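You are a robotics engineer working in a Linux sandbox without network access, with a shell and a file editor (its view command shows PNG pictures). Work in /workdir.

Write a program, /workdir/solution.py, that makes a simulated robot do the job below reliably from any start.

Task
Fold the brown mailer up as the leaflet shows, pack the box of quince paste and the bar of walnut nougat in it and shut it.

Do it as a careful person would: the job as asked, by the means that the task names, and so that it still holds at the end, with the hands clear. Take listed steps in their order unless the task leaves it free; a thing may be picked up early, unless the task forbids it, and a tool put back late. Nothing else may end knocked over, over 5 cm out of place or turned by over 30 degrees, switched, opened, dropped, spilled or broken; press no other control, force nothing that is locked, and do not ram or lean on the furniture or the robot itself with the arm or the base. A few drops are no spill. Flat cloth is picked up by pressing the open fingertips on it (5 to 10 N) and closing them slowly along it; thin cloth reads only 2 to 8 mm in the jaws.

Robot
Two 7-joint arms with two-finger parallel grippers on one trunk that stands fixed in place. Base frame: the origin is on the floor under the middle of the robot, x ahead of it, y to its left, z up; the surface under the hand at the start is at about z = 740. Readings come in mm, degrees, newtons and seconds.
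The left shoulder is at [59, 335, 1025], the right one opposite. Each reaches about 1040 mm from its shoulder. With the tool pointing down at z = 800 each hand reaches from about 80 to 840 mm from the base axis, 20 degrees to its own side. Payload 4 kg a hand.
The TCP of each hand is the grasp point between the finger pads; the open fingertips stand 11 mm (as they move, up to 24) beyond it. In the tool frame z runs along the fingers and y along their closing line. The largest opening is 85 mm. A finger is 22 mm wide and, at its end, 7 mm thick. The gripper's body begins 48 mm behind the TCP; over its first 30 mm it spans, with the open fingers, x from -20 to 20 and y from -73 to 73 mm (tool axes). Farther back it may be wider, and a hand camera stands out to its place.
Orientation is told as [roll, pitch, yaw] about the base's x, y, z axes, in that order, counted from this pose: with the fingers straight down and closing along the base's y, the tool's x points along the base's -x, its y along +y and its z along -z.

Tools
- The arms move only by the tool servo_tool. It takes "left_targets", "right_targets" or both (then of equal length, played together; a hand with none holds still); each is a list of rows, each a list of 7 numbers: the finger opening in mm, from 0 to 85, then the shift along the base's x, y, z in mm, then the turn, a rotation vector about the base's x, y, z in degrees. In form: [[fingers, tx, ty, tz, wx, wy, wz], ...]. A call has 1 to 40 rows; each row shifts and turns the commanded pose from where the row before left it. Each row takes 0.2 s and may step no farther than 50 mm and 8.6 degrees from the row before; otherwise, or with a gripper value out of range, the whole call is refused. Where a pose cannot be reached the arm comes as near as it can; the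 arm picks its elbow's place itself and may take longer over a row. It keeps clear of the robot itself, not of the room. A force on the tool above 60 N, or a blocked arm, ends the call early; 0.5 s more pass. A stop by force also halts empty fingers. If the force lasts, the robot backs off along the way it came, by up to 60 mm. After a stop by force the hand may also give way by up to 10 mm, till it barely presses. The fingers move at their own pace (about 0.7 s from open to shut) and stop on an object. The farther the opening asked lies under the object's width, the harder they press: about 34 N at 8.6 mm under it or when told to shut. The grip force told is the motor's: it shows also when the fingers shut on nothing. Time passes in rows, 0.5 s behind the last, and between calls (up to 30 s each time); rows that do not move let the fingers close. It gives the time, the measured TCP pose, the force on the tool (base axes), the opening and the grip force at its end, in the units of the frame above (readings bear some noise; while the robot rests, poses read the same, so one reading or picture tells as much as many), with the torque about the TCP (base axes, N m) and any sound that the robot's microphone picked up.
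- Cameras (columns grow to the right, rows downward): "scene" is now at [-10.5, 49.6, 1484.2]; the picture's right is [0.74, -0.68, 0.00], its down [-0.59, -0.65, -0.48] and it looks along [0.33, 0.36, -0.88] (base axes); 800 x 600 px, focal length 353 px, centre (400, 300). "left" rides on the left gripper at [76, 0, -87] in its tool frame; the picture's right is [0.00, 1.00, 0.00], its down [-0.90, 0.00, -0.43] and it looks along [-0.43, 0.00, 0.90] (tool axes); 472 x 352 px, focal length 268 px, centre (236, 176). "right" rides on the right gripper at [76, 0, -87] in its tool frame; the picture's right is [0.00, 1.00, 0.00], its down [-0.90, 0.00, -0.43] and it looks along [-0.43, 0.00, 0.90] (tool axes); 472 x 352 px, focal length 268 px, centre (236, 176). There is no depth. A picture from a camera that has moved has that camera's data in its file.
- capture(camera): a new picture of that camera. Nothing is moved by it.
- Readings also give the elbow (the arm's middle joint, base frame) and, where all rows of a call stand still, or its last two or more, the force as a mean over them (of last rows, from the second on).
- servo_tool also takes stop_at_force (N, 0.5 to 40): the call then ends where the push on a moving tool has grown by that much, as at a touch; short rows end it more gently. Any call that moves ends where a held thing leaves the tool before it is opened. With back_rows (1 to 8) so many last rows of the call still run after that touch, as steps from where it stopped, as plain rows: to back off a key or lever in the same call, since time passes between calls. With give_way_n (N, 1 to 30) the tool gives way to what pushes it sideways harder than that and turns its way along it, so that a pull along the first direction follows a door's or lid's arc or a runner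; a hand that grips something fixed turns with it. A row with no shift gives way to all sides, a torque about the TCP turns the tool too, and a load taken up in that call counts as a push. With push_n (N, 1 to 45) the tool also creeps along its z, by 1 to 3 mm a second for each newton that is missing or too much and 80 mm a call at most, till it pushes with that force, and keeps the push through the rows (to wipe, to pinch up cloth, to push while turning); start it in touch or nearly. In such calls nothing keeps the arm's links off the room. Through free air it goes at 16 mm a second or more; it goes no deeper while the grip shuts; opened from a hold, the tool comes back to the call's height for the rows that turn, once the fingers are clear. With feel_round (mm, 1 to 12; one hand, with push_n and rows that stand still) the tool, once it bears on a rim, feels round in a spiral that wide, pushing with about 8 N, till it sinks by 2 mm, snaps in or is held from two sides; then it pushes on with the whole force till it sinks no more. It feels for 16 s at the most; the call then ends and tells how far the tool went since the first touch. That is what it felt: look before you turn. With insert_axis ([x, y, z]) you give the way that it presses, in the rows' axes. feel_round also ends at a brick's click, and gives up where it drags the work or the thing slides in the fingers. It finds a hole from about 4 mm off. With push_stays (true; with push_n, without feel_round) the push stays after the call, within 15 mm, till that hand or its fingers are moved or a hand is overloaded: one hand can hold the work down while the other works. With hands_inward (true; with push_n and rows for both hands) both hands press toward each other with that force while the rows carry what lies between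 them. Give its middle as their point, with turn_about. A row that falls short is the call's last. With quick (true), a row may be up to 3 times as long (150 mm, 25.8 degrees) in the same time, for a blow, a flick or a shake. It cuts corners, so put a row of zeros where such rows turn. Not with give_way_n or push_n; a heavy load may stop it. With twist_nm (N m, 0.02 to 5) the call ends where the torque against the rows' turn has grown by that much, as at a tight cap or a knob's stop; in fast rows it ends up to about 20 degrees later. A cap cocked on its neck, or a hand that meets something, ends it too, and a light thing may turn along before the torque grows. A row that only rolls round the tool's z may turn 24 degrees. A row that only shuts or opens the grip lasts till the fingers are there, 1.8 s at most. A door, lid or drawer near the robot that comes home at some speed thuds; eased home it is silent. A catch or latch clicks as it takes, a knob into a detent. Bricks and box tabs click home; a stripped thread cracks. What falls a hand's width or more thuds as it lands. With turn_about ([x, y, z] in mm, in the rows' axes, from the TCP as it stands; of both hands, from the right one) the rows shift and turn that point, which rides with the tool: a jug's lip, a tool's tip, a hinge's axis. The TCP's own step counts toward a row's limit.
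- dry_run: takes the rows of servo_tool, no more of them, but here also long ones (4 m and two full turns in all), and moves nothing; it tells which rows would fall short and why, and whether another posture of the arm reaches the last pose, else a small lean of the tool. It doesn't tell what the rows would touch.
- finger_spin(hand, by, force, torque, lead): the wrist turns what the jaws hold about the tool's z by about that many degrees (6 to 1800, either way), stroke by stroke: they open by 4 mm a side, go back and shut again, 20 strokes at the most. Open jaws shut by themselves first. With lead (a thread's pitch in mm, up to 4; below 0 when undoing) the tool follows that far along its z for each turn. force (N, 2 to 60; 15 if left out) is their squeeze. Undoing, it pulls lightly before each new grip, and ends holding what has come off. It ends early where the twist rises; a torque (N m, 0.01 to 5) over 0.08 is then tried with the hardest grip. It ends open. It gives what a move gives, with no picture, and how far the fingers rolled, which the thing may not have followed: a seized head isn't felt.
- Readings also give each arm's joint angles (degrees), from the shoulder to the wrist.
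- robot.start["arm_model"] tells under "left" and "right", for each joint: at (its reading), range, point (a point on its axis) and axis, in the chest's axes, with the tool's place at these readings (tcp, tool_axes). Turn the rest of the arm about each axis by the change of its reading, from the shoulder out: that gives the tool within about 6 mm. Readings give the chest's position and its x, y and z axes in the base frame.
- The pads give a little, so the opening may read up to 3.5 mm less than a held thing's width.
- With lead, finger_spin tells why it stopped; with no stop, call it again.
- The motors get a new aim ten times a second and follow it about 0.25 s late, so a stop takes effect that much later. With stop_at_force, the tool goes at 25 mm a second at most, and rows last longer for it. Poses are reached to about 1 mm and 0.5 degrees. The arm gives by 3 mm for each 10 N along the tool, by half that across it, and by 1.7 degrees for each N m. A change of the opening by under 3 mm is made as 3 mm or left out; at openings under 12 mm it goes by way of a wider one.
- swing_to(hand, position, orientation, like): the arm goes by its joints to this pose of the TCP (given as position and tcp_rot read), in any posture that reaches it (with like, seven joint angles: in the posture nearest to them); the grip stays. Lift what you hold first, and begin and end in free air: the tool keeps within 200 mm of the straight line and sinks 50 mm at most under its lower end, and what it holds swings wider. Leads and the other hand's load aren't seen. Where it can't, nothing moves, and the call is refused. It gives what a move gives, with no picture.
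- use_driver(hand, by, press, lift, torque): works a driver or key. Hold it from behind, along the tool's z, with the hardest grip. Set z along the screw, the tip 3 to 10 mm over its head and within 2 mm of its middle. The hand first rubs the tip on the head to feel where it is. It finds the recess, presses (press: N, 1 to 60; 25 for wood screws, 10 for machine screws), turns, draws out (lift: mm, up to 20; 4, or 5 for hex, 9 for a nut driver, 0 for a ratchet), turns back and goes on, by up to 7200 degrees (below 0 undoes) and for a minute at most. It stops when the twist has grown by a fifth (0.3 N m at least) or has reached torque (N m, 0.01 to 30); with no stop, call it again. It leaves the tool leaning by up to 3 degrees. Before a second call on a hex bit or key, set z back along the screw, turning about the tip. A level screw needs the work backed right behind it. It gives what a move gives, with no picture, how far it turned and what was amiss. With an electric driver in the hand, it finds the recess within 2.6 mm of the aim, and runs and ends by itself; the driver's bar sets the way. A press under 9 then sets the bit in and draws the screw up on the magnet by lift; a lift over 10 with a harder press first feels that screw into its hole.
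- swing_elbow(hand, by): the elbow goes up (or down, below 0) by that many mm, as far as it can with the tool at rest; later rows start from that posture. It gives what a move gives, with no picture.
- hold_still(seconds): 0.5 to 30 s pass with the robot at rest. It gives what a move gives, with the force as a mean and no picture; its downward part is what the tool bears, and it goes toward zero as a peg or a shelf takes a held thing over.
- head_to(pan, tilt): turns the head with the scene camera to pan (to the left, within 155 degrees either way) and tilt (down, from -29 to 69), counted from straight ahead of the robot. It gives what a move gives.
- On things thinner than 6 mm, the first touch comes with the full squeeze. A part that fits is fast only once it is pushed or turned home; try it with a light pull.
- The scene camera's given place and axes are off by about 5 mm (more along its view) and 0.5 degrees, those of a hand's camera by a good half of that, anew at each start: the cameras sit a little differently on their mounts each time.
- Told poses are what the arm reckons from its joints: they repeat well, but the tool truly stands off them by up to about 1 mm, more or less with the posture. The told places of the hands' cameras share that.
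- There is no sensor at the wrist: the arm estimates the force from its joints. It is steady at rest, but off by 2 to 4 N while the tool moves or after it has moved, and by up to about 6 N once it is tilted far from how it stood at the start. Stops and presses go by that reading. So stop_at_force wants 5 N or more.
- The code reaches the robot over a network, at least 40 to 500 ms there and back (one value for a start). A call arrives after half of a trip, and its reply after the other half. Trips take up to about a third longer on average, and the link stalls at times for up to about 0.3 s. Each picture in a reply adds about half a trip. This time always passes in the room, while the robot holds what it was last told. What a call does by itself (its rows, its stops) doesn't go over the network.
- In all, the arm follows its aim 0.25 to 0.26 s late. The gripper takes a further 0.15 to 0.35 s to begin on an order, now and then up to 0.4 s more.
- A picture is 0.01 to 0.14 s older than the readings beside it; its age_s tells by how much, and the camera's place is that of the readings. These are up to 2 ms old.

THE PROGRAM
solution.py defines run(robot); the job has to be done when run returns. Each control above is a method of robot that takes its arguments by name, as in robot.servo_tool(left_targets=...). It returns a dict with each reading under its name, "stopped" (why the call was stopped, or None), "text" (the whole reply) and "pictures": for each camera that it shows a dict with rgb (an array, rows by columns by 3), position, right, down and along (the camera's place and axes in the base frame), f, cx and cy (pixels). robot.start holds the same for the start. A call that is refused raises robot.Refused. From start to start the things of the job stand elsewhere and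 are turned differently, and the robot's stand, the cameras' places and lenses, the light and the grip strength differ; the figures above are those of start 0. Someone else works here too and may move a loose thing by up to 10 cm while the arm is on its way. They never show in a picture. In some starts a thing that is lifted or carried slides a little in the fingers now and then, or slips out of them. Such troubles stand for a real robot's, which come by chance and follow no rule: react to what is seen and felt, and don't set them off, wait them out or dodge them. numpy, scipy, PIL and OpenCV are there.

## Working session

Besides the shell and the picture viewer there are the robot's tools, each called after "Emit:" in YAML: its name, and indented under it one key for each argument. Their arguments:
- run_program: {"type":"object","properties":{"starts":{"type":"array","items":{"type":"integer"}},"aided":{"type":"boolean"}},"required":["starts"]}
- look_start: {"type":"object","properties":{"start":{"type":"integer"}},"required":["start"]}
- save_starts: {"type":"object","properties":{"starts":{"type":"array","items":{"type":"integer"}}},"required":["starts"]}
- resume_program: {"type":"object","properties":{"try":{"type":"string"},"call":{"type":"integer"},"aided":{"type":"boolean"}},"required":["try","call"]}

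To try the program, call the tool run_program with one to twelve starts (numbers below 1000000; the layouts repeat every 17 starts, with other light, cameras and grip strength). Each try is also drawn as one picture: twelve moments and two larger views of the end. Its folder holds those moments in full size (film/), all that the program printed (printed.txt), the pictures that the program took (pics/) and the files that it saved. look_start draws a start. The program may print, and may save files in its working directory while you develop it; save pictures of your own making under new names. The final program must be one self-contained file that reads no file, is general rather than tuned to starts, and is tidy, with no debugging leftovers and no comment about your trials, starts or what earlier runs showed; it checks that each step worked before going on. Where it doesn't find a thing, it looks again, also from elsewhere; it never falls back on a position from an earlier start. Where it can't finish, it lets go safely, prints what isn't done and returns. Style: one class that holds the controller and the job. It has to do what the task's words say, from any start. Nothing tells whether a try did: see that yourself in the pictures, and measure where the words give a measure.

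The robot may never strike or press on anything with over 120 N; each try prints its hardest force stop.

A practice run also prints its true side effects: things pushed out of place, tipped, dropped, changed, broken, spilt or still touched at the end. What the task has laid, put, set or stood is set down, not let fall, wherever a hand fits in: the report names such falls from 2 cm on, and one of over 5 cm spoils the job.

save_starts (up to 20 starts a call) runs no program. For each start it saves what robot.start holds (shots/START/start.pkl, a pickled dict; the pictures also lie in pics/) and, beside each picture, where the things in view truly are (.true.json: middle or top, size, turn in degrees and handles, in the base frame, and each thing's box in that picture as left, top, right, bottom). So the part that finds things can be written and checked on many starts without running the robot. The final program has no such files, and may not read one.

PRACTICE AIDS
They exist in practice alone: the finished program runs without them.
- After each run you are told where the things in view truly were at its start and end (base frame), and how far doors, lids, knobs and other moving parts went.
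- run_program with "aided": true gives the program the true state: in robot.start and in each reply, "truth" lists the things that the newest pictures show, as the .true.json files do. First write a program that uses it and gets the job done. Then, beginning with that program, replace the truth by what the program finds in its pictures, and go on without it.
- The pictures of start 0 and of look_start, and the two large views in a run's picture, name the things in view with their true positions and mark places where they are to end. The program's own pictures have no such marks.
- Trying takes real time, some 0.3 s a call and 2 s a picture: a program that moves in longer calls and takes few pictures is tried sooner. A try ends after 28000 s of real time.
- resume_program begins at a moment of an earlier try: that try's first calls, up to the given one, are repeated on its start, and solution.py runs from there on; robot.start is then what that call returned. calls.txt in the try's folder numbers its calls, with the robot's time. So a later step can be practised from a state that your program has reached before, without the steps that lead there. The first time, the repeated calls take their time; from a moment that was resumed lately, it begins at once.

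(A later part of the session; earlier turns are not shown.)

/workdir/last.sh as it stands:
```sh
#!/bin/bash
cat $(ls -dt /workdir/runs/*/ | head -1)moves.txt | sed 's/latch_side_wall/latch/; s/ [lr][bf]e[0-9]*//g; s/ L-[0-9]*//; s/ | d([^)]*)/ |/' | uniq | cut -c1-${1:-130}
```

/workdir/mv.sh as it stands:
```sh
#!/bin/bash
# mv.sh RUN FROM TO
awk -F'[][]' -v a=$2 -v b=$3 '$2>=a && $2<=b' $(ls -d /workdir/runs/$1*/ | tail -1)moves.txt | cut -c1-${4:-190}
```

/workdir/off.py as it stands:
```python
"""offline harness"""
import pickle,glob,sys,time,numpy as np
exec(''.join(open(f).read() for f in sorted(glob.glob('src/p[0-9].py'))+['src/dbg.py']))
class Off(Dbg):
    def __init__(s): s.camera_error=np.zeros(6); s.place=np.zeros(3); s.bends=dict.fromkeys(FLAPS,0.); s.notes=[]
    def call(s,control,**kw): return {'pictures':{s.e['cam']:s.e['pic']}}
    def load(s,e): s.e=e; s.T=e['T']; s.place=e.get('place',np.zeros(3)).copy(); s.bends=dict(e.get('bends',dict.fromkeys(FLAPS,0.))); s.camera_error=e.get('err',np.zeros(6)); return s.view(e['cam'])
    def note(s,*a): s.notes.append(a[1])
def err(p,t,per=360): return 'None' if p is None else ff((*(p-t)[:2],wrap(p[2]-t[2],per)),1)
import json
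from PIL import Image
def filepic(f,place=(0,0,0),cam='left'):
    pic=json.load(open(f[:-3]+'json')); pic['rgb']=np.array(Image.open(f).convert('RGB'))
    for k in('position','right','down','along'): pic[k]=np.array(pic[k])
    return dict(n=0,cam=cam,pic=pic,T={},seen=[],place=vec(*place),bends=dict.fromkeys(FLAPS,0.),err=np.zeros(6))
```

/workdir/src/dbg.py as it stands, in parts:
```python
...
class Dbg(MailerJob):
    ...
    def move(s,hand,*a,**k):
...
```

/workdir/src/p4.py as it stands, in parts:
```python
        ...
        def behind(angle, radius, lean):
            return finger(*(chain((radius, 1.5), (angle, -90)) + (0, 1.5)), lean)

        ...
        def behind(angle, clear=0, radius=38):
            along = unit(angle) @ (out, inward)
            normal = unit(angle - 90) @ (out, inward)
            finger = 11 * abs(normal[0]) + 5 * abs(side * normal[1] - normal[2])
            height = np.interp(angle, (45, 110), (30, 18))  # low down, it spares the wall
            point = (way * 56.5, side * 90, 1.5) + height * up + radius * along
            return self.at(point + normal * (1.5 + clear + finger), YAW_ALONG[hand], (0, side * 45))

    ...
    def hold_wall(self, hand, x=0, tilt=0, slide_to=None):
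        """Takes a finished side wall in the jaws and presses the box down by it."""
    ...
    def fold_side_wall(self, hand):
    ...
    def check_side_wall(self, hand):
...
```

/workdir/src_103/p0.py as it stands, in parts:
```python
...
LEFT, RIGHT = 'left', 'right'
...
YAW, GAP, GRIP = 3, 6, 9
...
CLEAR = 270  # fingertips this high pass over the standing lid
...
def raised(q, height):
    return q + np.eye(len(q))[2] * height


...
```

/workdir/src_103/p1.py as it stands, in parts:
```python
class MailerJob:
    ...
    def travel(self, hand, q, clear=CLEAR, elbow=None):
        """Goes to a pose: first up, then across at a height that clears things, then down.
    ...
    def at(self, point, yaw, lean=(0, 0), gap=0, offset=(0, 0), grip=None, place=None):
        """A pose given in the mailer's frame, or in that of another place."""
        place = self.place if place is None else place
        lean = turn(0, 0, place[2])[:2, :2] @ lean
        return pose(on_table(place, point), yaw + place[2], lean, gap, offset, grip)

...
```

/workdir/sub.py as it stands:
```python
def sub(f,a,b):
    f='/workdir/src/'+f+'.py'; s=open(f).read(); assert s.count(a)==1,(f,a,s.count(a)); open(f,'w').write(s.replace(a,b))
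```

```bash
cd /workdir && ls runs/112_start238 runs/112_start238/pics | head -80; cat runs/112_start238/printed.txt | cut -c1-200; cat film.py mont.py
```

```text
runs/112_start238:
calls.txt
film
film.png
log.pkl
moves.txt
pics
printed.txt
solution.py
state.pkl

runs/112_start238/pics:
000_left.json
000_left.png
000_right.json
000_right.png
000_scene.json
000_scene.png
009_scene.json
009_scene.png
011_left.json
011_left.png
014_left.json
014_left.png
018_left.json
018_left.png
028_left.json
028_left.png
039_left.json
039_left.png
051_left.json
051_left.png
062_left.json
062_left.png
064_left.json
064_left.png
068_left.json
068_left.png
073_left.json
073_left.png
100_left.json
100_left.png
140_left.json
140_left.png
164_left.json
164_left.png
187_left.json
187_left.png
249_left.json
249_left.png
296_left.json
296_left.png
337_left.json
337_left.png
378_left.json
378_left.png
[11] spots | d(-0,-2,0) (250.0,-22.0,403.0,241.0,0.0)
[55] calibrated | d(0.2,-0.2,0.9) (-1.2,-3.7,3.8,-0.5,0.0,0.2)
[111] FIX B96/70 L7/-14 T-11/1
A try to lock the left wall broke off: the wall is not between the jaws
[253] RETRY lock the left wall
A try to lock the left wall broke off: the wall is not between the jaws
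[292] FIX (-5.1,9.2,-2.0) lI16/66
[292] RETRY lock the left wall
A try to lock the left wall broke off: the wall is not between the jaws
[331] FIX (-4.9,8.1,-1.9) lI22/72
Giving up: could not lock the left wall. Not done: fold up the walls, pack the sweets, shut the mailer, put the tray back.
import sys,glob
from PIL import Image,ImageDraw
run=sorted(glob.glob('runs/*/' if sys.argv[1]=='l' else f'runs/{sys.argv[1]}*/'))[-1]
fs=sorted(glob.glob(run+'film/*.png'))
if len(sys.argv)>2: fs=eval('fs['+sys.argv[2]+']')
box=eval(sys.argv[3]) if len(sys.argv)>3 else (270,80,470,240)
w,h=400,320; cols=min(4,len(fs)); W=Image.new('RGB',(w*cols,h*((len(fs)+cols-1)//cols)))
for i,f in enumerate(fs):
    im=Image.open(f).convert('RGB').crop(box).resize((w,h),Image.BICUBIC).point(lambda v:int(255*(v/255)**0.7)); ImageDraw.Draw(im).text((4,4),f.split('/')[-1],fill=(0,255,255))
    W.paste(im,((i%cols)*w,(i//cols)*h))
W.save('pics/a.png')
"""mont.py RUNGLOB [slice] [cols]: montage of logged pictures"""
import sys,glob,pickle,numpy as np
from PIL import Image,ImageDraw
g=sys.argv[1]
if g=='l': g=sorted(glob.glob('runs/*/'))[-1][5:8]
L=[]
for d in sorted(glob.glob(f'runs/{g}*/log.pkl')): L+=[(d.split('/')[1],e) for e in eval("pickle.load(open(d,'rb'))["+(sys.argv[2] if len(sys.argv)>2 else ':')+"]")]
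w,h=472,352; cols=min(int(sys.argv[3]) if len(sys.argv)>3 else 4,len(L)); W=Image.new('RGB',(w*cols,h*((len(L)+cols-1)//cols)))
for i,(d,e) in enumerate(L):
    im=Image.fromarray(np.asarray(e['pic']['rgb'],np.uint8)).resize((w,h)).point(lambda v:int(255*(v/255)**0.7)); ImageDraw.Draw(im).text((4,4),f"{d} {e['n']}",fill=(0,255,255))
    W.paste(im,((i%cols)*w,(i//cols)*h))
W.save('pics/a.png'); print(len(L))
```

```bash
cd /workdir && for r in 240 241 242 250 345 328 347 349 331 348 323; do n=$(grep -m1 -- 'latch left' runs/112_start$r/moves.txt | tr -d '[]' | cut -d' ' -f1); echo == $r; ./mv.sh 112_start$r $((n-3)) $((n+2)) 150 | grep -v -- ----; done
```

```text
== 240
[232] crease_side_wall:993 l(0.9,79.2,88.8) F(-1,3,3) g34.1/0.0 | d(0,-0,1) B87 lbe90 lfe90 lO90 rT93 lT12 lI27
[233] crease_side_wall:995 l(1.6,60.3,75.6) F(2,2,5) g45.1/0.6 | d(0,-0,1) B87 lbe90 lfe90 lO90 rT93 lT35
[234] crease_side_wall:998 l(1.9,63.8,63.2) F(0,-0,4) g40.5/0.5 | d(0,-0,1) B87 lbe90 lfe90 lO90 rT93 lT60 lI45
[235] crease_side_wall:1000 l(0.8,76.7,167.7) F(3,-2,2) g60.1/0.0 | d(0,1,0) B87 F87 rT93 lT28 lI23 L-21
[236] latch_side_wall:1042 l(29.4,136.7,30.8) F(3,-0,3) g56.1/0.7 | d(0,1,0) B87 lbe85 lfe85 lO56 rT93 lT38 lI28
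[237] latch_side_wall:1044 l(29.1,94.0,53.2) F(3,1,2) g56.1/0.4 | d(0,1,0) B87 lbe90 lfe90 lO90 rT93 lT48 lI36
== 241
[264] crease_side_wall:993 l(-0.0,78.2,89.7) F(1,2,1) g34.6/0.1 | d(4,1,0) lbe89 lfe89 lO87 rT93 lT9 rI88 lI43
[265] crease_side_wall:995 l(0.7,59.5,75.6) F(2,2,4) g45.4/0.4 | d(4,1,0) lbe90 lfe90 lO90 rT93 lT17 rI88 lI71
[266] crease_side_wall:998 l(0.3,63.1,63.7) F(1,2,4) g38.9/0.6 | d(4,1,0) lbe90 lfe90 lO90 rT93 lT16 rI88 lI94
[267] crease_side_wall:1000 l(0.4,76.1,168.2) F(0,1,-2) g60.5/0.1 | d(4,1,0) B87 rT93 lT4 rI88 lI47
[268] latch_side_wall:1042 l(28.6,135.1,31.4) F(3,4,-2) g56.5/0.7 | d(4,1,0) lbe85 lfe87 lO57 rT93 lT8 rI88 lI66
[269] latch_side_wall:1044 l(28.8,94.0,54.4) F(3,4,-1) g56.9/1.0 | d(4,1,0) B87 lbe90 lfe90 lO90 rT93 lT10 rI88 lI76
== 242
[219] crease_side_wall:993 l(-0.6,78.9,89.4) F(-0,3,-1) g33.9/0.1 | d(-2,1,0) lbe90 lfe90 lO90 lT10 lI28
[220] crease_side_wall:995 l(0.1,59.6,75.5) F(-1,1,3) g45.5/0.1 | d(-2,1,0) lbe90 lfe90 lO90 lT34
[221] crease_side_wall:998 l(-0.0,63.8,63.8) F(-2,1,2) g41.2/0.6 | d(-2,1,0) lbe90 lfe90 lO90 lT56 lI47
[222] crease_side_wall:1000 l(-0.5,77.3,168.2) F(-0,-0,-1) g60.3/0.1 | d(-2,1,0) B87 lT26 lI23 L-24
[223] latch_side_wall:1042 l(27.8,137.2,31.7) F(-1,0,1) g56.3/0.7 | d(-2,1,0) lbe86 lO59 lT35 lI29
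[224] latch_side_wall:1044 l(27.8,94.3,53.9) F(-1,2,-1) g56.3/1.0 | d(-1,1,0) B87 lbe90 lfe90 lO90 lT47 lI37
== 250
[236] crease_side_wall:993 l(0.8,77.0,90.1) F(-0,0,2) g34.3/0.1 | d(1,1,0) lbe88 lfe89 lO82 rT93 lT11 lI54
[237] crease_side_wall:995 l(0.6,59.1,75.9) F(2,2,2) g44.4/0.0 | d(1,1,0) lbe90 lfe90 lO90 rT93 lT16 lI71
[238] crease_side_wall:998 l(0.9,63.0,63.1) F(1,1,3) g38.9/0.1 | d(1,1,0) lbe90 lfe90 lO90 rT93 lT16 lI94
[239] crease_side_wall:1000 l(0.7,76.3,169.0) F(1,-0,0) g60.5/0.0 | d(1,1,0) B87 rT93 lT4 lI46
[240] latch_side_wall:1042 l(29.0,135.4,31.1) F(4,0,3) g56.9/0.6 | d(1,1,0) lbe84 lfe85 lO54 rT93 lT8 lI70
[241] latch_side_wall:1044 l(28.7,94.2,54.2) F(3,4,1) g56.9/1.7 | d(1,1,0) B87 lbe90 lfe90 lO90 rT93 lT10 lI76
== 345
[210] crease_side_wall:993 l(0.2,78.5,89.8) F(-0,-0,0) g34.5/0.4 | d(2,0,0) lbe88 lfe89 lO81 rT93 lT12 lI53
[211] crease_side_wall:995 l(0.5,60.1,75.8) F(0,0,2) g44.4/0.1 | d(2,0,0) lbe90 lfe90 lO90 rT93 lT17 lI71
[212] crease_side_wall:998 l(0.4,63.9,63.0) F(0,-1,0) g39.1/0.3 | d(2,0,0) lbe90 lfe90 lO90 rT93 lT15 lI95
[213] crease_side_wall:1000 l(0.2,77.2,167.3) F(-1,-2,1) g60.5/0.1 | d(2,0,0) B87 rT93 lT5 lI47
[214] latch_side_wall:1042 l(28.9,136.2,30.5) F(1,-1,2) g56.8/0.5 | d(2,0,0) lbe85 lfe86 lO55 rT93 lT8 lI67
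[215] latch_side_wall:1044 l(28.3,94.0,53.3) F(0,1,1) g56.8/0.7 | d(2,0,0) B87 lbe90 lfe90 lO90 rT93 lT10 lI76
== 328
[214] crease_side_wall:993 l(0.6,78.5,90.0) F(-1,0,1) g34.6/0.1 | d(1,1,0) lbe88 lfe89 lO81 lT12 lI55
[215] crease_side_wall:995 l(0.3,60.0,75.4) F(-1,3,2) g44.5/0.2 | d(1,1,0) lbe90 lfe90 lO90 lT16 lI73
[216] crease_side_wall:998 l(0.5,63.9,63.8) F(-1,1,1) g40.3/0.4 | d(1,1,0) lbe90 lfe90 lO90 lT15 lI93
[217] crease_side_wall:1000 l(0.3,76.5,168.9) F(-2,-0,-2) g60.8/0.0 | d(1,1,0) B87 lT5 lI46
[218] latch_side_wall:1042 l(28.6,136.3,31.7) F(-1,4,0) g57.0/1.1 | d(1,1,0) lbe85 lfe86 lO56 lT8 lI66
[219] latch_side_wall:1044 l(27.9,94.7,53.8) F(-3,4,0) g57.0/1.8 | d(1,1,0) B87 lbe90 lfe90 lO90 lT10 lI76
== 347
[239] crease_side_wall:993 l(0.3,78.5,90.2) F(-1,1,2) g33.7/0.1 | d(-0,0,0) lbe90 lfe90 lO90 rT93 lT8 lI32
[240] crease_side_wall:995 l(0.9,59.1,76.5) F(1,0,6) g45.2/0.1 | d(-0,0,0) lbe90 lfe90 lO90 rT93 lT21 lI61
[241] crease_side_wall:998 l(0.7,63.3,63.8) F(1,1,5) g41.1/0.0 | d(-0,0,0) lbe90 lfe90 lO90 rT93 lT23 lI82
[242] crease_side_wall:1000 l(0.2,76.3,169.3) F(1,-1,-1) g60.5/0.1 | d(-0,0,0) B87 rT93 lT9 lI40 L-20
[243] latch_side_wall:1042 l(28.4,135.8,32.7) F(1,0,0) g56.4/0.4 | d(1,0,0) lbe86 lfe86 lO60 rT93 lT12
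[244] latch_side_wall:1044 l(28.1,94.7,54.9) F(-0,4,1) g56.8/1.6 | d(1,0,0) B87 lbe90 lfe90 lO90 rT93 lT17 lI68
== 349
[237] crease_side_wall:993 l(0.2,78.2,89.6) F(-1,0,1) g33.9/0.0 | d(-2,1,0) lbe74 rT92
[238] crease_side_wall:995 l(-0.0,59.8,74.1) F(2,-0,1) g44.0/0.0 | d(-2,1,0) lbe74 rT92
[239] crease_side_wall:998 l(0.3,63.4,62.4) F(-1,-1,0) g40.0/0.0 | d(-2,1,0) lbe74 rT92
[240] crease_side_wall:1000 l(-0.6,76.5,168.5) F(0,-1,-0) g60.5/0.0 | d(-2,1,0) lbe74 rT92 L-22
[241] latch_side_wall:1042 l(30.1,162.1,53.4) F(-5,32,45) g55.7/0.1 | d(-2,1,0) lbe74 rT93 lI56
[242] latch_side_wall:1044 l(28.4,93.8,54.2) F(1,-0,1) g56.3/0.1 | d(-2,1,0) lbe87 rT93 L-22
== 331
[246] crease_side_wall:993 l(0.5,77.9,89.2) F(0,0,-2) g34.1/0.0 | d(1,1,0) lbe70 lfe75 rT93 rI88
[247] crease_side_wall:995 l(0.2,60.2,74.2) F(-0,-0,0) g44.0/0.1 | d(1,1,0) lbe70 lfe75 rT93 rI88
[248] crease_side_wall:998 l(0.6,62.8,62.3) F(-1,-0,-1) g40.0/0.1 | d(1,1,0) lbe70 lfe75 rT93 rI88
[249] crease_side_wall:1000 l(0.0,76.5,168.4) F(-1,0,-2) g60.5/0.0 | d(1,1,0) lbe70 lfe75 rT93 rI88
[250] latch_side_wall:1042 l(32.4,160.3,51.6) F(-4,30,36) g56.1/0.0 | d(3,-3,0) lbe70 rT93 rI88
[251] latch_side_wall:1044 l(29.0,94.0,53.4) F(-2,0,-0) g56.4/0.8 | d(4,-1,0) lbe83 lfe75 rT93 rI88
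== 348
[228] crease_side_wall:993 l(-0.1,78.6,89.4) F(2,2,1) g33.9/0.7 | d(0,0,0) lbe74 lO22 lT20 lI83
[229] crease_side_wall:995 l(-0.2,59.9,74.3) F(1,-0,1) g43.5/0.1 | d(0,1,0) lbe74 lO8 lT7 lI42
[230] crease_side_wall:998 l(0.8,63.5,62.8) F(1,2,1) g40.8/0.0 | d(0,1,0) B87 lbe74 lO8 lT7
[231] crease_side_wall:1000 l(-0.0,76.5,169.0) F(0,0,-3) g60.9/0.1 | d(0,1,0) B87 lbe74 lI42 L-20
[232] latch_side_wall:1042 l(28.6,137.1,31.6) F(2,3,4) g57.9/0.2 | d(0,1,0) lbe74 lO9 lT22 lI110
[233] latch_side_wall:1044 l(27.6,93.4,53.7) F(1,0,1) g56.7/0.2 | d(0,1,0) B87 lbe87 lO9 L-20
== 323
[241] crease_side_wall:993 l(0.6,78.3,89.1) F(0,-2,-1) g33.6/0.0 | d(-2,1,0) B87 lbe64 rT93 rI88
[242] crease_side_wall:995 l(1.0,60.7,72.8) F(-1,-1,-0) g43.9/0.0 | d(-2,1,0) B87 lbe64 rT93 rI88
[243] crease_side_wall:998 l(0.8,63.9,60.8) F(-1,-2,-1) g37.9/0.0 | d(-1,1,0) B87 lbe64 rT93 rI88
[244] crease_side_wall:1000 l(0.4,76.6,167.1) F(0,-2,-1) g60.5/0.1 | d(-1,1,0) B87 lbe64 rT93 rI88 L-20
[245] latch_side_wall:1042 l(32.4,161.4,49.1) F(-2,30,33) g56.4/0.1 | d(2,-5,0) B87 lbe64 rT93 rI88
[246] latch_side_wall:1044 l(29.0,93.6,52.3) F(-0,-2,-1) g56.4/0.3 | d(1,-0,0) B87 lbe85 rT93 rI88 L-20
```

```bash
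cd /workdir && for r in 240 241 242 250 345 349 331 348 323; do n=$(grep -m1 -- 'latch left' runs/112_start$r/moves.txt | tr -d '[]' | cut -d' ' -f1); echo == $r; ./mv.sh 112_start$r $((n-9)) $((n-3)) 150 | grep -v -- ---- | sed 's/crease_side_wall/csw/; s/ rT9.//; s/ rI88//; s/ B87//'; done
```

```text
== 240
[226] lift_edge:841 l(0.8,238.5,-0.2) F(-1,-1,7) g0.0/14.6 | d(0,-0,0) L-21
[227] lift_edge:845 l(2.1,226.4,-0.4) F(1,12,9) g0.0/14.0 | d(0,-0,0) lbe73
[227] edge | d(0,-0,0) lbe73(-0.2,133.2,10.2)
[228] lift_edge:850 l(1.2,205.6,46.8) F(-1,9,9) g0.0/14.4 | d(-1,-0,1) lbe73 lT11 lI36
[229] csw:989 l(0.4,235.8,19.4) F(0,-1,3) g0.0/14.2 | d(0,-0,1) B88 lI14 L-21
[230] csw:990 l(1.0,235.1,3.4) F(0,1,3) g0.0/14.0 | d(0,-0,1) B88 lI14 L-21
[231] csw:991 l(1.1,169.5,43.2) F(2,3,2) g0.0/14.5 | d(0,-0,1) B88 lbe73 lfe76 lO18 lT16 lI42
[232] csw:993 l(0.9,79.2,88.8) F(-1,3,3) g34.1/0.0 | d(0,-0,1) lbe90 lfe90 lO90 lT12 lI27
== 241
[258] lift_edge:841 l(-0.1,237.8,-0.1) F(-1,-1,7) g0.0/28.2 | d(3,0,0)
[259] lift_edge:845 l(0.7,226.8,-0.4) F(1,17,6) g0.0/28.3 | d(3,0,0)
[259] edge | d(3,0,0)(-0.1,133.6,10.6)
[260] lift_edge:850 l(-0.1,205.8,47.2) F(-1,11,6) g0.0/28.5 | d(3,0,0) lbe74 lT10 lI38
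[261] csw:989 l(0.5,235.1,19.9) F(-0,-1,0) g0.0/27.7 | d(3,0,0) lI15
[262] csw:990 l(-0.1,234.7,4.1) F(1,0,1) g0.0/28.1 | d(3,0,0) lI15
[263] csw:991 l(0.5,167.6,43.2) F(1,6,-0) g0.0/28.3 | d(3,0,0) lbe75 lO12 lT15 lI58
[264] csw:993 l(-0.0,78.2,89.7) F(1,2,1) g34.6/0.1 | d(4,1,0) lbe89 lfe89 lO87 lT9 lI43
== 242
[213] lift_edge:841 l(-0.5,238.5,-0.3) F(-2,0,4) g0.0/18.2 | d(-2,1,0) B88 L-24
[214] lift_edge:845 l(0.1,227.0,-0.6) F(-1,15,5) g0.0/18.5 | d(-2,1,0) B88 L-24
[214] edge | d(-2,1,0) B88 L-24(-0.3,133.8,10.8)
[215] lift_edge:850 l(-0.3,206.1,46.5) F(-2,10,4) g0.0/18.8 | d(-2,1,0) B88 lT11 lI37
[216] csw:989 l(-0.5,235.6,19.7) F(-0,-1,0) g0.0/18.8 | d(-2,1,0) B88 lI14 L-24
[217] csw:990 l(-0.3,235.3,3.7) F(0,0,-0) g0.0/19.1 | d(-2,1,0) B88 lI14 L-24
[218] csw:991 l(0.1,168.8,43.6) F(-1,2,0) g0.0/18.6 | d(-2,1,0) B88 lO18 lT17 lI44
[219] csw:993 l(-0.6,78.9,89.4) F(-0,3,-1) g33.9/0.1 | d(-2,1,0) lbe90 lfe90 lO90 lT10 lI28
== 250
[230] lift_edge:841 l(1.1,238.5,-0.3) F(-0,2,5) g0.0/31.2 | d(1,1,0)
[231] lift_edge:845 l(1.8,227.3,-0.5) F(2,14,6) g0.0/31.3 | d(1,1,0)
[231] edge | d(1,1,0)(-0.3,134.1,11.1)
[232] lift_edge:850 l(0.6,206.2,47.1) F(-0,9,6) g0.0/30.9 | d(0,0,0) lbe74 lT11 lI37
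[233] csw:989 l(0.7,234.5,20.1) F(1,0,-0) g0.0/30.8 | d(0,0,0) lI14
[234] csw:990 l(0.5,234.0,4.2) F(2,1,-1) g0.0/30.0 | d(0,0,0) lI14
[235] csw:991 l(0.8,167.2,43.3) F(2,3,1) g0.0/30.6 | d(1,0,0) lbe74 lfe78 lO11 lT15 lI60
[236] csw:993 l(0.8,77.0,90.1) F(-0,0,2) g34.3/0.1 | d(1,1,0) lbe88 lfe89 lO82 lT11 lI54
== 345
[204] lift_edge:841 l(-0.0,238.7,-0.1) F(-2,-1,4) g0.0/27.4 | d(1,0,0)
[205] lift_edge:845 l(0.6,226.5,-0.3) F(-2,13,4) g0.0/27.2 | d(1,0,0)
[205] edge | d(1,0,0)(-0.1,133.3,10.3)
[206] lift_edge:850 l(-0.2,205.6,47.2) F(-4,9,7) g0.0/27.6 | d(1,0,0) lbe72 lT11 lI37
[207] csw:989 l(0.3,235.7,20.0) F(-1,0,1) g0.0/27.1 | d(1,0,0) lI15
[208] csw:990 l(-0.1,235.6,3.7) F(-2,-0,0) g0.0/27.9 | d(1,0,0) lI15
[209] csw:991 l(0.2,168.5,43.3) F(-1,1,1) g0.0/28.1 | d(2,0,0) lbe72 lfe81 lO12 lT15 lI57
[210] csw:993 l(0.2,78.5,89.8) F(-0,-0,0) g34.5/0.4 | d(2,0,0) lbe88 lfe89 lO81 lT12 lI53
== 349
[231] lift_edge:841 l(-0.4,238.1,-0.1) F(-1,1,5) g0.0/17.7 | d(-3,1,0) L-22
[232] lift_edge:845 l(0.6,227.0,-0.4) F(1,16,6) g0.0/18.1 | d(-3,1,0) L-22
[232] edge | d(-3,1,0) L-22(-0.1,133.8,10.8)
[233] lift_edge:850 l(-0.1,205.3,48.1) F(-1,10,9) g0.0/18.1 | d(-3,1,0) lbe72 lT11 lI38
[234] csw:989 l(-0.2,235.2,20.0) F(-0,-1,1) g0.0/18.6 | d(-3,1,0) lI15 L-22
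[235] csw:990 l(-0.5,234.9,4.1) F(0,-0,1) g0.0/17.8 | d(-3,1,0) lI15 L-22
[236] csw:991 l(0.0,168.0,43.4) F(0,3,3) g0.0/17.5 | d(-3,1,0) lbe73 lO10 lT15 lI63
[237] csw:993 l(0.2,78.2,89.6) F(-1,0,1) g33.9/0.0 | d(-2,1,0) lbe74
== 331
[240] lift_edge:841 l(0.3,237.6,-0.2) F(-4,0,6) g0.0/24.7 | d(0,1,0)
[241] lift_edge:845 l(1.1,226.9,-0.2) F(0,15,6) g0.0/25.3 | d(0,1,0)
[241] edge | d(0,1,0)(-0.2,133.7,10.7)
[242] lift_edge:850 l(0.7,205.3,47.4) F(-3,10,8) g0.0/25.0 | d(0,1,0) lbe70 lT10 lI38
[243] csw:989 l(0.5,234.7,19.2) F(0,0,0) g0.0/24.5 | d(0,1,0) lI15
[244] csw:990 l(0.2,234.4,3.3) F(-1,0,0) g0.0/24.6 | d(0,1,0) lI15
[245] csw:991 l(0.7,168.0,43.1) F(-1,3,-1) g0.0/24.9 | d(0,1,0) lbe70 lfe75 lO9 lT15 lI62
[246] csw:993 l(0.5,77.9,89.2) F(0,0,-2) g34.1/0.0 | d(1,1,0) lbe70 lfe75
== 348
[222] lift_edge:841 l(0.5,237.8,-0.5) F(-1,0,7) g0.0/26.6 | d(-1,0,0) B88 L-20
[223] lift_edge:845 l(0.3,226.2,-0.5) F(2,17,4) g0.0/26.2 | d(-1,0,0) B88 L-20
[223] edge | d(-1,0,0) B88 L-20(-0.5,133.0,10.0)
[224] lift_edge:850 l(-0.0,204.9,47.3) F(-0,11,7) g0.0/26.4 | d(-1,0,0) B88 lbe70 lT10 lI38
[225] csw:989 l(0.1,235.1,19.6) F(1,-1,1) g0.0/26.0 | d(-1,0,0) B88 lI15 L-20
[226] csw:990 l(0.0,235.0,4.6) F(1,1,2) g0.0/26.5 | d(-1,0,0) B88 lI15 L-20
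[227] csw:991 l(0.6,167.7,43.7) F(1,4,1) g0.0/26.5 | d(-1,0,0) B88 lbe70 lO15 lT15
[228] csw:993 l(-0.1,78.6,89.4) F(2,2,1) g33.9/0.7 | d(0,0,0) lbe74 lO22 lT20 lI83
== 323
[235] lift_edge:841 l(0.5,238.2,-0.1) F(-0,-2,6) g0.0/20.3 | d(-2,1,0) L-20
[236] lift_edge:845 l(1.1,226.9,0.0) F(0,14,6) g0.0/19.7 | d(-2,1,0) L-20
[236] edge | d(-2,1,0) L-20(-0.1,133.7,10.7)
[237] lift_edge:850 l(0.1,205.8,47.4) F(-3,8,7) g0.0/20.5 | d(-2,1,0) lbe64 lT11 lI37
[238] csw:989 l(-0.0,234.9,19.6) F(-1,-2,-0) g0.0/20.4 | d(-2,1,0) lI14 L-20
[239] csw:990 l(-0.0,234.9,3.8) F(1,-2,0) g0.0/19.9 | d(-2,1,0) lI14 L-20
[240] csw:991 l(0.5,168.7,42.6) F(1,2,-1) g0.0/20.6 | d(-2,1,0) lbe64 lO11 lT16 lI58
[241] csw:993 l(0.6,78.3,89.1) F(0,-2,-1) g33.6/0.0 | d(-2,1,0) lbe64
```

```bash
cd /workdir && diff <(sed -n '/def crease_side_wall/,/def hold_ears/p' src_103/p4.py) <(sed -n '/def crease_side_wall/,/def hold_ears/p' src/p4.py); diff <(sed -n '/def lift_edge/,/def fold_front/p' src_103/p4.py) <(sed -n '/def lift_edge/,/def fold_front/p' src/p4.py); for r in 238 240 241 242 250 345 349 331 348 323; do n=$(grep -m1 -- 'lock the right' runs/112_start$r/moves.txt | tr -d '[]' | cut -d' ' -f1); echo == $r; ./mv.sh 112_start$r $((n)) $((n+25)) 150 | grep -E 'lift_edge:850|crease_side_wall:99[13]' | sed 's/crease_side_wall/csw/; s/ B87//; s/[lr][bf]e[0-9]* //g'; done
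```

```text
== 238
[164] lift_edge:850 r(1.1,-203.9,46.9) F(-1,-11,9) g0.0/24.3 | d(0,1,0) rT10 rI38
[167] csw:991 r(0.5,-168.6,43.1) F(2,-3,3) g0.0/24.1 | d(0,1,0) rO19 rT14 rI42
[168] csw:993 r(-0.4,-77.9,89.4) F(2,-2,2) g33.6/0.0 | d(0,1,0) rO92 rT7 rI27
== 240
[168] lift_edge:850 r(0.8,-204.7,46.6) F(0,-11,8) g0.0/14.6 | d(1,0,1) F69 rT9 rI39
[171] csw:991 r(-0.2,-169.0,43.9) F(1,-5,1) g0.0/14.7 | d(1,0,1) F69 rO20 rT14 rI41
[172] csw:993 r(-0.2,-78.7,90.4) F(1,-2,-2) g33.2/0.0 | d(1,0,1) F69 rO92 rT6 rI26
== 241
[201] lift_edge:850 r(0.8,-205.6,46.5) F(-3,-10,7) g0.0/27.1 | d(1,0,-0) rT8 rI39
[204] csw:991 r(-0.8,-168.3,43.0) F(-2,-2,0) g0.0/27.1 | d(1,0,-0) rO18 rT15 rI46
[205] csw:993 r(-0.9,-78.0,88.9) F(-1,-1,-0) g33.8/0.1 | d(1,0,-0) rO92 rT6 rI28
== 242
[156] lift_edge:850 r(2.0,-204.4,47.2) F(-1,-11,9) g0.0/16.3 | d(2,1,-1) F71 rT10 rI39
[159] csw:991 r(0.6,-168.8,44.0) F(-2,-5,-0) g0.0/16.4 | d(2,1,-1) F71 rO20 rT14 rI41
[160] csw:993 r(0.1,-79.2,90.4) F(-1,-4,0) g33.6/0.0 | d(2,1,-1) F71 rO92 rT6 rI26
== 250
[173] lift_edge:850 r(1.3,-204.8,47.1) F(0,-12,10) g0.0/30.3 | d(0,0,1) rT8 rI40
[176] csw:991 r(-0.2,-168.5,43.9) F(0,-5,0) g0.0/31.1 | d(0,0,1) rO19 rT14 rI43
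[177] csw:993 r(0.8,-77.8,90.1) F(-1,-2,3) g34.1/0.1 | d(0,0,1) rO92 rT7 rI28
== 345
[148] lift_edge:850 r(0.8,-206.3,46.4) F(1,-13,6) g0.0/29.3 | d(-1,0,1) rT9 rI38
[151] csw:991 r(-0.5,-168.9,43.0) F(2,-4,-1) g0.0/29.1 | d(-1,0,1) rO16 rT15
[152] csw:993 r(-0.4,-79.0,89.1) F(1,-2,-1) g33.6/0.1 | d(-1,0,1) rO92 rT6 rI31
== 349
[173] lift_edge:850 r(1.4,-203.8,46.0) F(1,-10,8) g0.0/26.3 | d(-2,2,-0) rT10 rI37
[176] csw:991 r(0.3,-169.1,43.2) F(-1,-4,1) g0.0/26.2 | d(-2,3,-0) rO17 rT14 rI44
[177] csw:993 r(-0.5,-79.3,89.6) F(-1,-2,0) g33.9/0.1 | d(-1,3,-0) rO90 rT6 rI28
== 331
[183] lift_edge:850 r(1.5,-204.3,47.0) F(-1,-12,8) g0.0/23.1 | d(-1,1,0) F71 rT9 rI40
[186] csw:991 r(0.9,-168.5,43.6) F(-1,-4,1) g0.0/23.0 | d(-1,2,0) F71 rO19 rT14 rI41
[187] csw:993 r(1.6,-78.5,90.3) F(2,-3,2) g33.5/0.1 | d(-1,2,0) F71 rO92 rT6 rI27
== 348
[166] lift_edge:850 r(1.1,-205.9,46.3) F(-1,-12,9) g0.0/28.2 | d(-0,-0,-0) F71 rT9 rI38
[169] csw:991 r(-0.2,-168.7,43.4) F(-1,-1,-0) g0.0/28.5 | d(-0,-0,-0) F71 rO19 rT15 rI44
[170] csw:993 r(-1.0,-78.9,89.8) F(-1,0,-1) g33.9/0.0 | d(-0,-0,-0) F71 rO92 rT6 rI27
== 323
[166] lift_edge:850 r(1.8,-205.4,46.0) F(-2,-12,10) g0.0/20.7 | d(1,1,-0) F70 rT10 rI36
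[169] csw:991 r(0.1,-169.2,42.9) F(1,-4,2) g0.0/20.8 | d(1,1,-0) F70 rO18 rT15 rI41
[170] csw:993 r(-0.4,-78.8,89.4) F(1,-2,2) g34.3/0.1 | d(1,1,-0) F70 rO92 rT7 rI25
```

```bash
cd /workdir && cat sub.py; python - <<'P'
from sub import sub
sub('p4','''    def latch_side_wall(self, hand):''','''    def square_left_ears(self):
        """Spreads the left ears against the long walls, so that they spring back to square.

        Standing out over the flat side wall, they would keep it from rising.
        """
        def between(y, gap):
            return self.at((0, y, 42), -90, (0, 20), gap)

        self.move(LEFT, raised(between(135, 40), 90), between(135, 40))
        self.move(LEFT, between(90, 40), between(68, 58), between(60, 85), between(60, 85),
                  mm=5, jaw=4)
        self.move(LEFT, between(70, 50), between(130, 40), mm=12, jaw=8)

    def latch_side_wall(self, hand):''')
sub('p4','''            self.travel(LEFT, self.at((0, 300, CLEAR), self.aim[LEFT][YAW]))
            self.hold_wall(RIGHT, slide_to=self.box_spot)
''','''            self.travel(LEFT, self.at((0, 300, CLEAR), -90))
            self.hold_wall(RIGHT, slide_to=self.box_spot)
            if self.bends['left outer wall'] < 25:
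                self.square_left_ears()
''')
P
cat > ex/lw.py <<'P'
def job(c):
    c.fold_side_wall(LEFT); c.check_side_wall(LEFT)
P
./mk lw 112_start238 209; sed -n 245,256p runs/112_start238/calls.txt | cut -c1-150; grep -n "" runs/112_start238/calls.txt | sed -n 207,212p | cut -c1-150
```

```text
def sub(f,a,b):
    f='/workdir/src/'+f+'.py'; s=open(f).read(); assert s.count(a)==1,(f,a,s.count(a)); open(f,'w').write(s.replace(a,b))
245 742.0 s servo_tool
246 743.4 s servo_tool
247 744.9 s servo_tool
248 751.6 s swing_to
249 753.2 s servo_tool
250 754.3 s servo_tool
251 767.7 s swing_to
252 769.3 s servo_tool
253 769.4 s capture
254 772.5 s servo_tool
255 780.0 s swing_to
256 781.7 s servo_tool
207:207 653.1 s swing_to
208:208 655.0 s servo_tool
209:209 655.2 s capture
210:210 658.3 s servo_tool
211:211 665.9 s swing_to
212:212 667.8 s servo_tool
```

Emit:
resume_program:
  try: "112_start238"
  call: 209
  aided: true

```text
start 238: the program ran to its end; ended at 801 s after 55 calls; force stops 0; side effects: gift tray was pushed out of place; picture: runs/113_start238/film.png
truly, at the start (base frame, mm): brown mailer middle [446.0, 616.0, 741.0], turned -103.0 degrees; box of quince paste middle [531.0, 228.0, 753.0], turned 169.0 degrees; brown mailer inside top [450.0, 616.0, 743.0], turned -103.0 degrees; bar of walnut nougat middle [407.0, 239.0, 753.0], turned 180.0 degrees; brown mailer right front ear middle [335.0, 524.0, 741.0], turned to -0.0 degrees (shut 90.0, open 0.0); brown mailer right wall top middle [409.0, 459.0, 741.0], turned to 0.0 degrees (shut 90.0, open 0.0); brown mailer right outer wall middle [418.0, 494.0, 741.0], turned to -0.0 degrees (shut 90.0, open 0.0); brown mailer right inner wall middle [401.0, 424.0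, 741.0], turned to 0.0 degrees (shut 90.0, open 0.0); brown mailer front wall middle [360.0, 637.0, 741.0], turned to 0.0 degrees (shut 90.0, open 0.0); brown mailer right back ear middle [505.0, 485.0, 741.0], turned to 0.0 degrees (shut 90.0, open 0.0); brown mailer back wall middle [533.0, 596.0, 741.0], turned to -0.0 degrees (shut 90.0, open 0.0); walnut sweets tray middle [463.0, 234.0, 746.0], turned 85.0 degrees; brown mailer right lid wing middle [594.0, 473.0, 741.0], turned to 0.0 degrees (shut 90.0, open 0.0); brown mailer left front ear middle [387.0, 748.0, 741.0], turned to -0.0 degrees (shut 90.0, open 0.0); brown mailer left outer wall middle [475.0, 739.0, 741.0], turned to -0.0 degrees (shut 90.0, open 0.0); brown mailer lid middle [618.0, 576.0, 741.0], turned to -0.0 degrees (shut 90.0, open 0.0)
truly, at the end (base frame, mm): brown mailer middle [496.0, 241.0, 741.0], turned -90.0 degrees; box of quince paste middle [831.0, 53.0, 753.0], turned 174.0 degrees; brown mailer inside top [500.0, 241.0, 743.0], turned -90.0 degrees; bar of walnut nougat middle [707.0, 53.0, 753.0], turned -175.0 degrees; brown mailer tuck flap middle [603.0, 242.0, 936.0], turned to 1.1 degrees (shut 90.0, open 0.0); brown mailer lid middle [573.0, 242.0, 858.0], turned to -20.6 degrees (shut 90.0, open 0.0); brown mailer right lid wing middle [574.0, 136.0, 858.0], turned to -1.3 degrees (shut 90.0, open 0.0); brown mailer left lid wing middle [573.0, 348.0, 858.0], turned to -1.4 degrees (shut 90.0, open 0.0); brown mailer right wall top middle [496.0, 151.0, 806.0], turned to 91.0 degrees (shut 90.0, open 0.0); brown mailer left wall top middle [495.0, 331.0, 806.0], turned to 93.0 degrees (shut 90.0, open 0.0); brown mailer back wall middle [553.0, 241.0, 774.0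], turned to 89.2 degrees (shut 90.0, open 0.0); brown mailer right inner wall middle [496.0, 155.0, 774.0], turned to 88.4 degrees (shut 90.0, open 0.0); brown mailer right outer wall middle [496.0, 148.0, 774.0], turned to 89.6 degrees (shut 90.0, open 0.0); brown mailer front wall middle [439.0, 241.0, 774.0], turned to 89.3 degrees (shut 90.0, open 0.0); brown mailer left inner wall middle [495.0, 327.0, 774.0], turned to 86.4 degrees (shut 90.0, open 0.0); brown mailer left outer wall middle [495.0, 335.0, 774.0], turned to 89.6 degrees (shut 90.0, open 0.0)
truly, parts that move: brown mailer right front ear turns from 90 (shut) to 0 (open) degrees: -0 at the start, -35.5 to 159.7 on the way, 89.5 at the end; brown mailer right wall top turns from 90 (shut) to 0 (open) degrees: 0 at the start, 0 to 93 on the way, 91 at the end; brown mailer right outer wall turns from 90 (shut) to 0 (open) degrees: -0 at the start, -0 to 98.7 on the way, 89.6 at the end; brown mailer right inner wall turns from 90 (shut) to 0 (open) degrees: 0 at the start, 0 to 124.4 on the way, 88.4 at the end; brown mailer front wall turns from 90 (shut) to 0 (open) degrees: 0 at the start, 0 to 149.7 on the way, 89.3 at the end; brown mailer right back ear turns from 90 (shut) to 0 (open) degrees: 0 at the start, -23.6 to 152.2 on the way, 89.5 at the end; brown mailer back wall turns from 90 (shut) to 0 (open) degrees: -0 at the start, -0 to 146.1 on the way, 89.2 at the end; brown mailer right lid wing turns from 90 (shut) to 0 (open) degrees: 0 at the start, -1.4 to 0.1 on the way, -1.3 at the end
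[264] check | d(-0.3,1.5,0.1) L-21 T1 SEEN L-23 T4
```

```bash
cd /workdir && ./mv.sh 113_start238 209 240 150 | sed 's/crease_side_wall/csw/; s/ rT9.//; s/ rI88//'
```

```text
[210] swing l(0.4,300.4,313.3) F(1,-1,0) g85.1/0.0 | d(-1,1,1) lbe69(-76,31,-75,85,30,87,-88)
[211] fold_side_wall:1102 l(-0.9,300.0,269.9) F(0,1,0) g0.0/23.6 | d(-1,1,1) lbe69
[212] swing r(0.1,-89.1,308.9) F(2,0,0) g0.0/23.2 | d(-1,1,1)(48,44,-18,38,13,99,120)
[213] hold_wall:1086 r(0.7,-90.7,110.3) F(1,1,-1) g30.0/0.0 | d(-1,1,1)
[214] hold_wall:1087 r(0.0,-90.8,30.6) F(-0,0,-0) g30.0/0.0 | d(-1,1,1) lbe69
[215] hold_wall:1088 r(-0.1,-90.7,30.7) F(-0,0,-1) g9.5/31.7 | d(-1,-1,1) lbe69
[216] hold_wall:1093 r(0.5,-90.8,30.4) F(1,1,0) g9.5/32.1 | d(1,-1,0) lbe69
[217] hold_wall:1094 r(1.1,-89.1,30.4) F(-7,-8,30) g9.5/32.0 | d(1,1,0) lbe69
[218] square_left_ears:1026 l(-1.7,134.1,42.5) F(-0,2,2) g40.0/0.1 | d(-0,0,0) lbe69
[219] square_left_ears:1027 l(-0.3,60.5,44.0) F(-0,6,4) g85.1/0.1 | d(1,0,0) B85 F86 lbe171 lfe172
[220] square_left_ears:1029 l(-1.5,129.6,42.4) F(-0,0,1) g41.2/0.2 | d(1,0,0) lbe91 lfe95
[221] fold_side_wall:1106 l(-0.8,129.8,269.3) F(-1,2,3) g41.2/0.1 | d(1,0,0) B87 F87 lbe91 lfe94
[222] swing l(0.0,240.4,271.3) F(0,-0,0) g41.2/0.1 | d(1,1,0) B87 F87 lbe91 lfe94(-59,46,-85,80,46,93,160)
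[223] fold_side_wall:1106 l(0.2,240.2,140.4) F(0,1,1) g0.0/17.1 | d(1,1,0) B87 F87
[224] lift_edge:839 l(0.3,237.0,10.5) F(-0,1,0) g0.0/17.4 | d(1,1,0) B87 F87
[225] lift_edge:841 l(1.2,237.2,-0.8) F(1,2,4) g0.0/17.0 | d(1,1,0) B87 F87
[226] lift_edge:845 l(-0.0,226.6,-0.9) F(1,17,5) g0.0/16.5 | d(1,1,0) B87 F88
[226] edge | d(1,1,0) B87 F88(-0.8,133.4,10.4)
[227] lift_edge:850 l(-0.9,205.0,47.0) F(-2,12,8) g0.0/17.4 | d(1,1,0) B87 F88 lbe91 lT10 lI40
[228] csw:989 l(0.2,234.7,20.0) F(0,-0,0) g0.0/17.2 | d(1,1,0) B87 F88 lI16
[229] csw:990 l(0.1,234.4,4.2) F(0,0,1) g0.0/16.8 | d(1,1,0) B87 F88 lI16
[230] csw:991 l(0.6,168.2,44.0) F(-1,7,3) g0.0/16.7 | d(2,1,0) F88 lbe91 lfe94 lO20 lT14 lI44
[231] csw:993 l(0.4,78.9,89.8) F(0,3,1) g34.4/0.1 | d(2,1,0) lbe91 lfe94 lO90 lT8 lI30
[232] csw:995 l(0.6,58.9,76.1) F(1,4,4) g45.6/0.1 | d(2,1,0) lbe91 lfe94 lO90 lT20 lI62
[233] csw:998 l(0.3,62.8,63.7) F(1,2,5) g40.0/0.5 | d(2,1,0) lbe91 lfe94 lO90 lT21 lI85
[234] csw:1000 l(-0.6,76.1,169.0) F(1,0,-1) g60.8/0.1 | d(2,1,0) B87 lT8 lI42
[234] ---- latch left
[235] latch_side_wall:1055 l(28.2,135.8,32.2) F(-3,7,7) g56.0/0.9 | d(2,1,0) lbe91 lfe94 lO58 lT11 lI57
[236] latch_side_wall:1057 l(27.9,94.0,54.7) F(-2,7,3) g56.0/1.1 | d(2,1,0) B87 lbe91 lfe94 lO90 lT15 lI70
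[237] latch_side_wall:1058 l(28.1,94.9,54.2) F(0,4,0) g35.3/1.8 | d(2,1,0) B87 lbe91 lfe94 lO90 lT18 lI102
[238] latch_side_wall:1059 l(28.5,96.0,15.6) F(0,6,9) g38.4/2.8 | d(2,1,0) B87 lbe92 lfe93 lO90 lT18 lI133
[239] latch_side_wall:1061 l(28.6,94.0,12.2) F(1,2,3) g16.8/9.3 | d(2,1,0) B88 lbe90 lfe90 lO90 lT44 lI128
[240] latch_side_wall:1063 l(28.7,95.2,21.0) F(3,3,-1) g15.1/4.8 | d(2,2,0) B88 lbe90 lfe90 lO90 lT49 lI124
```

```bash
cd /workdir && python - <<'P'
from sub import sub
sub('p4','''        self.move(LEFT, between(70, 50), between(130, 40), mm=12, jaw=8)
''','''        self.move(LEFT, between(70, 50), between(130, 40), mm=12, jaw=8)
        self.bends.update({'left front ear': 90, 'left back ear': 90})
''')
sub('p4','''        self.move(hand, raised(behind(50, back=70), 50), behind(36, 15, back=70), behind(36, 15),
                  mm=20)
''','''        self.move(hand, raised(behind(50, back=70), 50), behind(36, 15, back=70), mm=20)
        if not self.move(hand, behind(36, 15), mm=5, stop_at_force=20):
            raise RuntimeError('the wall does not stand')
''')
P
cat w18.py; grep -h FIX runs/112_start*/printed.txt | wc -l; grep FIX runs/112_start*/printed.txt | sed 's/runs.112_start//; s/.printed.txt//' | tr '\n' ';'; ls runs/*/log.pkl | wc -l; nproc
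```

```text
"""replay the mailer checks of logged runs"""
from off import *
from multiprocessing import Pool
import os
cv2.setNumThreads(1)
def one(d):
    c=Off(); c.park_right=lambda:None; res=[]
    L={e['n']:e for e in pickle.load(open(d+'log.pkl','rb'))}; what=None
    for l in open(d+'moves.txt'):
        n=int(l[1:l.index(']')])
        if '] ---- ' in l: what=l.split('---- ')[1].strip()
        if '] check |' not in l or what is None or n not in L: continue
        e=L[n]; v=c.load(e); c.camera_error=e['err']; c.look=lambda *a:v; c.place=e['place'].copy(); c.bends=dict(e['bends'])
        hand=LEFT if 'left' in what else RIGHT; c.clicked=c.bends[f'{hand} wall top']==90; c.notes=[]
        if 'front wall' in what: k='F'; c.check_front_wall()
        elif 'back wall' in what: k='B'; c.check_back_wall()
        elif 'ears' in what: k='E'+hand[0]; c.check_ears(hand)
        elif 'lock' in what: k='S'+hand[0]+'?'*(not c.clicked); c.check_side_wall(hand)
        elif 'pack' in what: k='P'; c.check_mailer(OPEN_LID, point=(0, 0))
        elif 'wing' in what: k='W'+hand[0]; c.check_wing(hand)
        elif 'tuck' in what and c.T['brown mailer lid']['now']<60: k='T'; c.check_tuck_flap()
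        else: k='L'; c.check_lid()
        dd=c.true()-c.place; hs={SHORT[h]:c.bends[h]-c.T['brown mailer '+h]['now'] for h in c.notes[-1] if 'brown mailer '+h in e['seen']}
        res.append((d[5:-1],n,k,dd,hs,c.notes[0]))
    return res
if __name__=='__main__':
    D=sorted(d for a in sys.argv[1:] for d in glob.glob(f'runs/{a}*/') if os.path.exists(d+'log.pkl'))
    R=sum(Pool(2).map(one,D,1),[])
    for k in dict.fromkeys(r[2] for r in R):
        Q=[r for r in R if r[2]==k]; A=np.array([r[3] for r in Q]); H={h:[r[4][h] for r in Q if h in r[4]] for r in Q for h in r[4]}
        print(k,len(Q),'mean',ff(A.mean(0),1),'sd',ff(A.std(0),1),'max',ff(abs(A).max(0),1),' '.join(f'{h}{np.mean(x):+.0f}/{np.abs(x).max():.0f}' for h,x in H.items()),f'bare{max(r[5] for r in Q):.2f}')
    for r in R:
        if (abs(r[3])>(4,4,1.8)).any() or r[5]>0.12: print('  ',r[0],r[1],r[2],ff(r[3],1),{h:round(x) for h,x in r[4].items()},f'{r[5]:.2f}')
48
238:[111] FIX B96/70 L7/-14 T-11/1;238:[292] FIX (-5.1,9.2,-2.0) lI16/66;238:[331] FIX (-4.9,8.1,-1.9) lI22/72;240:[79] FIX F8/78 lfe-0/-14;240:[137] FIX lfe5/81 F85/69;240:[310] FIX nougat None;240:[445] FIX (3.7,-0.4,-0.2);241:[103] FIX F30/79 lfe0/-20;241:[170] FIX (3.6,-0.2,-0.3) lbe37/77 lfe-21/84;241:[191] FIX rfe-2/80;241:[331] FIX nougat None;241:[347] FIX nougat (1,11,184);241:[379] FIX (3.1,1.5,-2.1) lW64/94;241:[409] FIX (10.0,-2.6,1.0);241:[452] FIX L3/91;241:[462] FIX (0.5,-4.2,-1.5) L14/90 T103/90;242:[125] FIX lbe41/74 lfe7/87 F92/75;242:[288] FIX nougat None;242:[306] FIX nougat (-1,9,2);250:[86] FIX F27/79 lfe-1/-21;250:[121] FIX F97/79;250:[142] FIX lfe-0/81 F99/75;250:[163] FIX F82/70;250:[302] FIX nougat None;250:[435] FIX (4.6,0.4,-0.3);323:[306] FIX lI5/66;323:[345] FIX lI21/72;328:[60] FIX lfe-7/-21;328:[117] FIX lbe46/77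 lfe10/82;328:[280] FIX nougat None;328:[298] FIX nougat (1,10,182);328:[331] FIX (-5.8,0.6,7.3) L-40/-16;331:[78] FIX F27/79 lfe-1/-20;331:[133] FIX lfe-19/80 F100/74;331:[152] FIX rfe76/-20;331:[305] FIX lI5/67;331:[338] FIX lI21/73;345:[278] FIX nougat None;347:[308] FIX nougat None;347:[332] FIX nougat None;348:[7] FIX blank [ 704. -656. -180.];348:[78] FIX lfe-7/-19;348:[135] FIX lfe-13/82 F86/73;348:[254] FIX lI15/65;348:[286] FIX lI20/69;348:[318] FIX lI21/71;349:[303] FIX lI6/67;349:[341] FIX lI22/73;85
2
```

```bash
cd /workdir && cat > show.py <<'P'
"""show.py RUN:call ... -> raw pictures"""
import sys,glob,pickle,numpy as np
from PIL import Image,ImageDraw
A=sys.argv[1:]; cols=min(3,len(A)); w,h=472,352
W=Image.new('RGB',(w*cols,h*((len(A)+cols-1)//cols)))
for i,a in enumerate(A):
    r,n=a.split(':'); e=[e for e in pickle.load(open(glob.glob(f'runs/*{r}/log.pkl')[-1],'rb')) if e['n']==int(n)][0]
    im=Image.fromarray(np.asarray(e['pic']['rgb'],np.uint8)).resize((w,h)); ImageDraw.Draw(im).text((4,4),a,fill=(0,255,255)); W.paste(im,((i%cols)*w,(i//cols)*h))
W.save('pics/a.png')
P
python show.py 112_start240:79 112_start241:103 112_start238:111 112_start241:170 112_start331:133 112_start328:117 112_start241:379 112_start328:331 112_start241:452
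```

```text
(no output)
```

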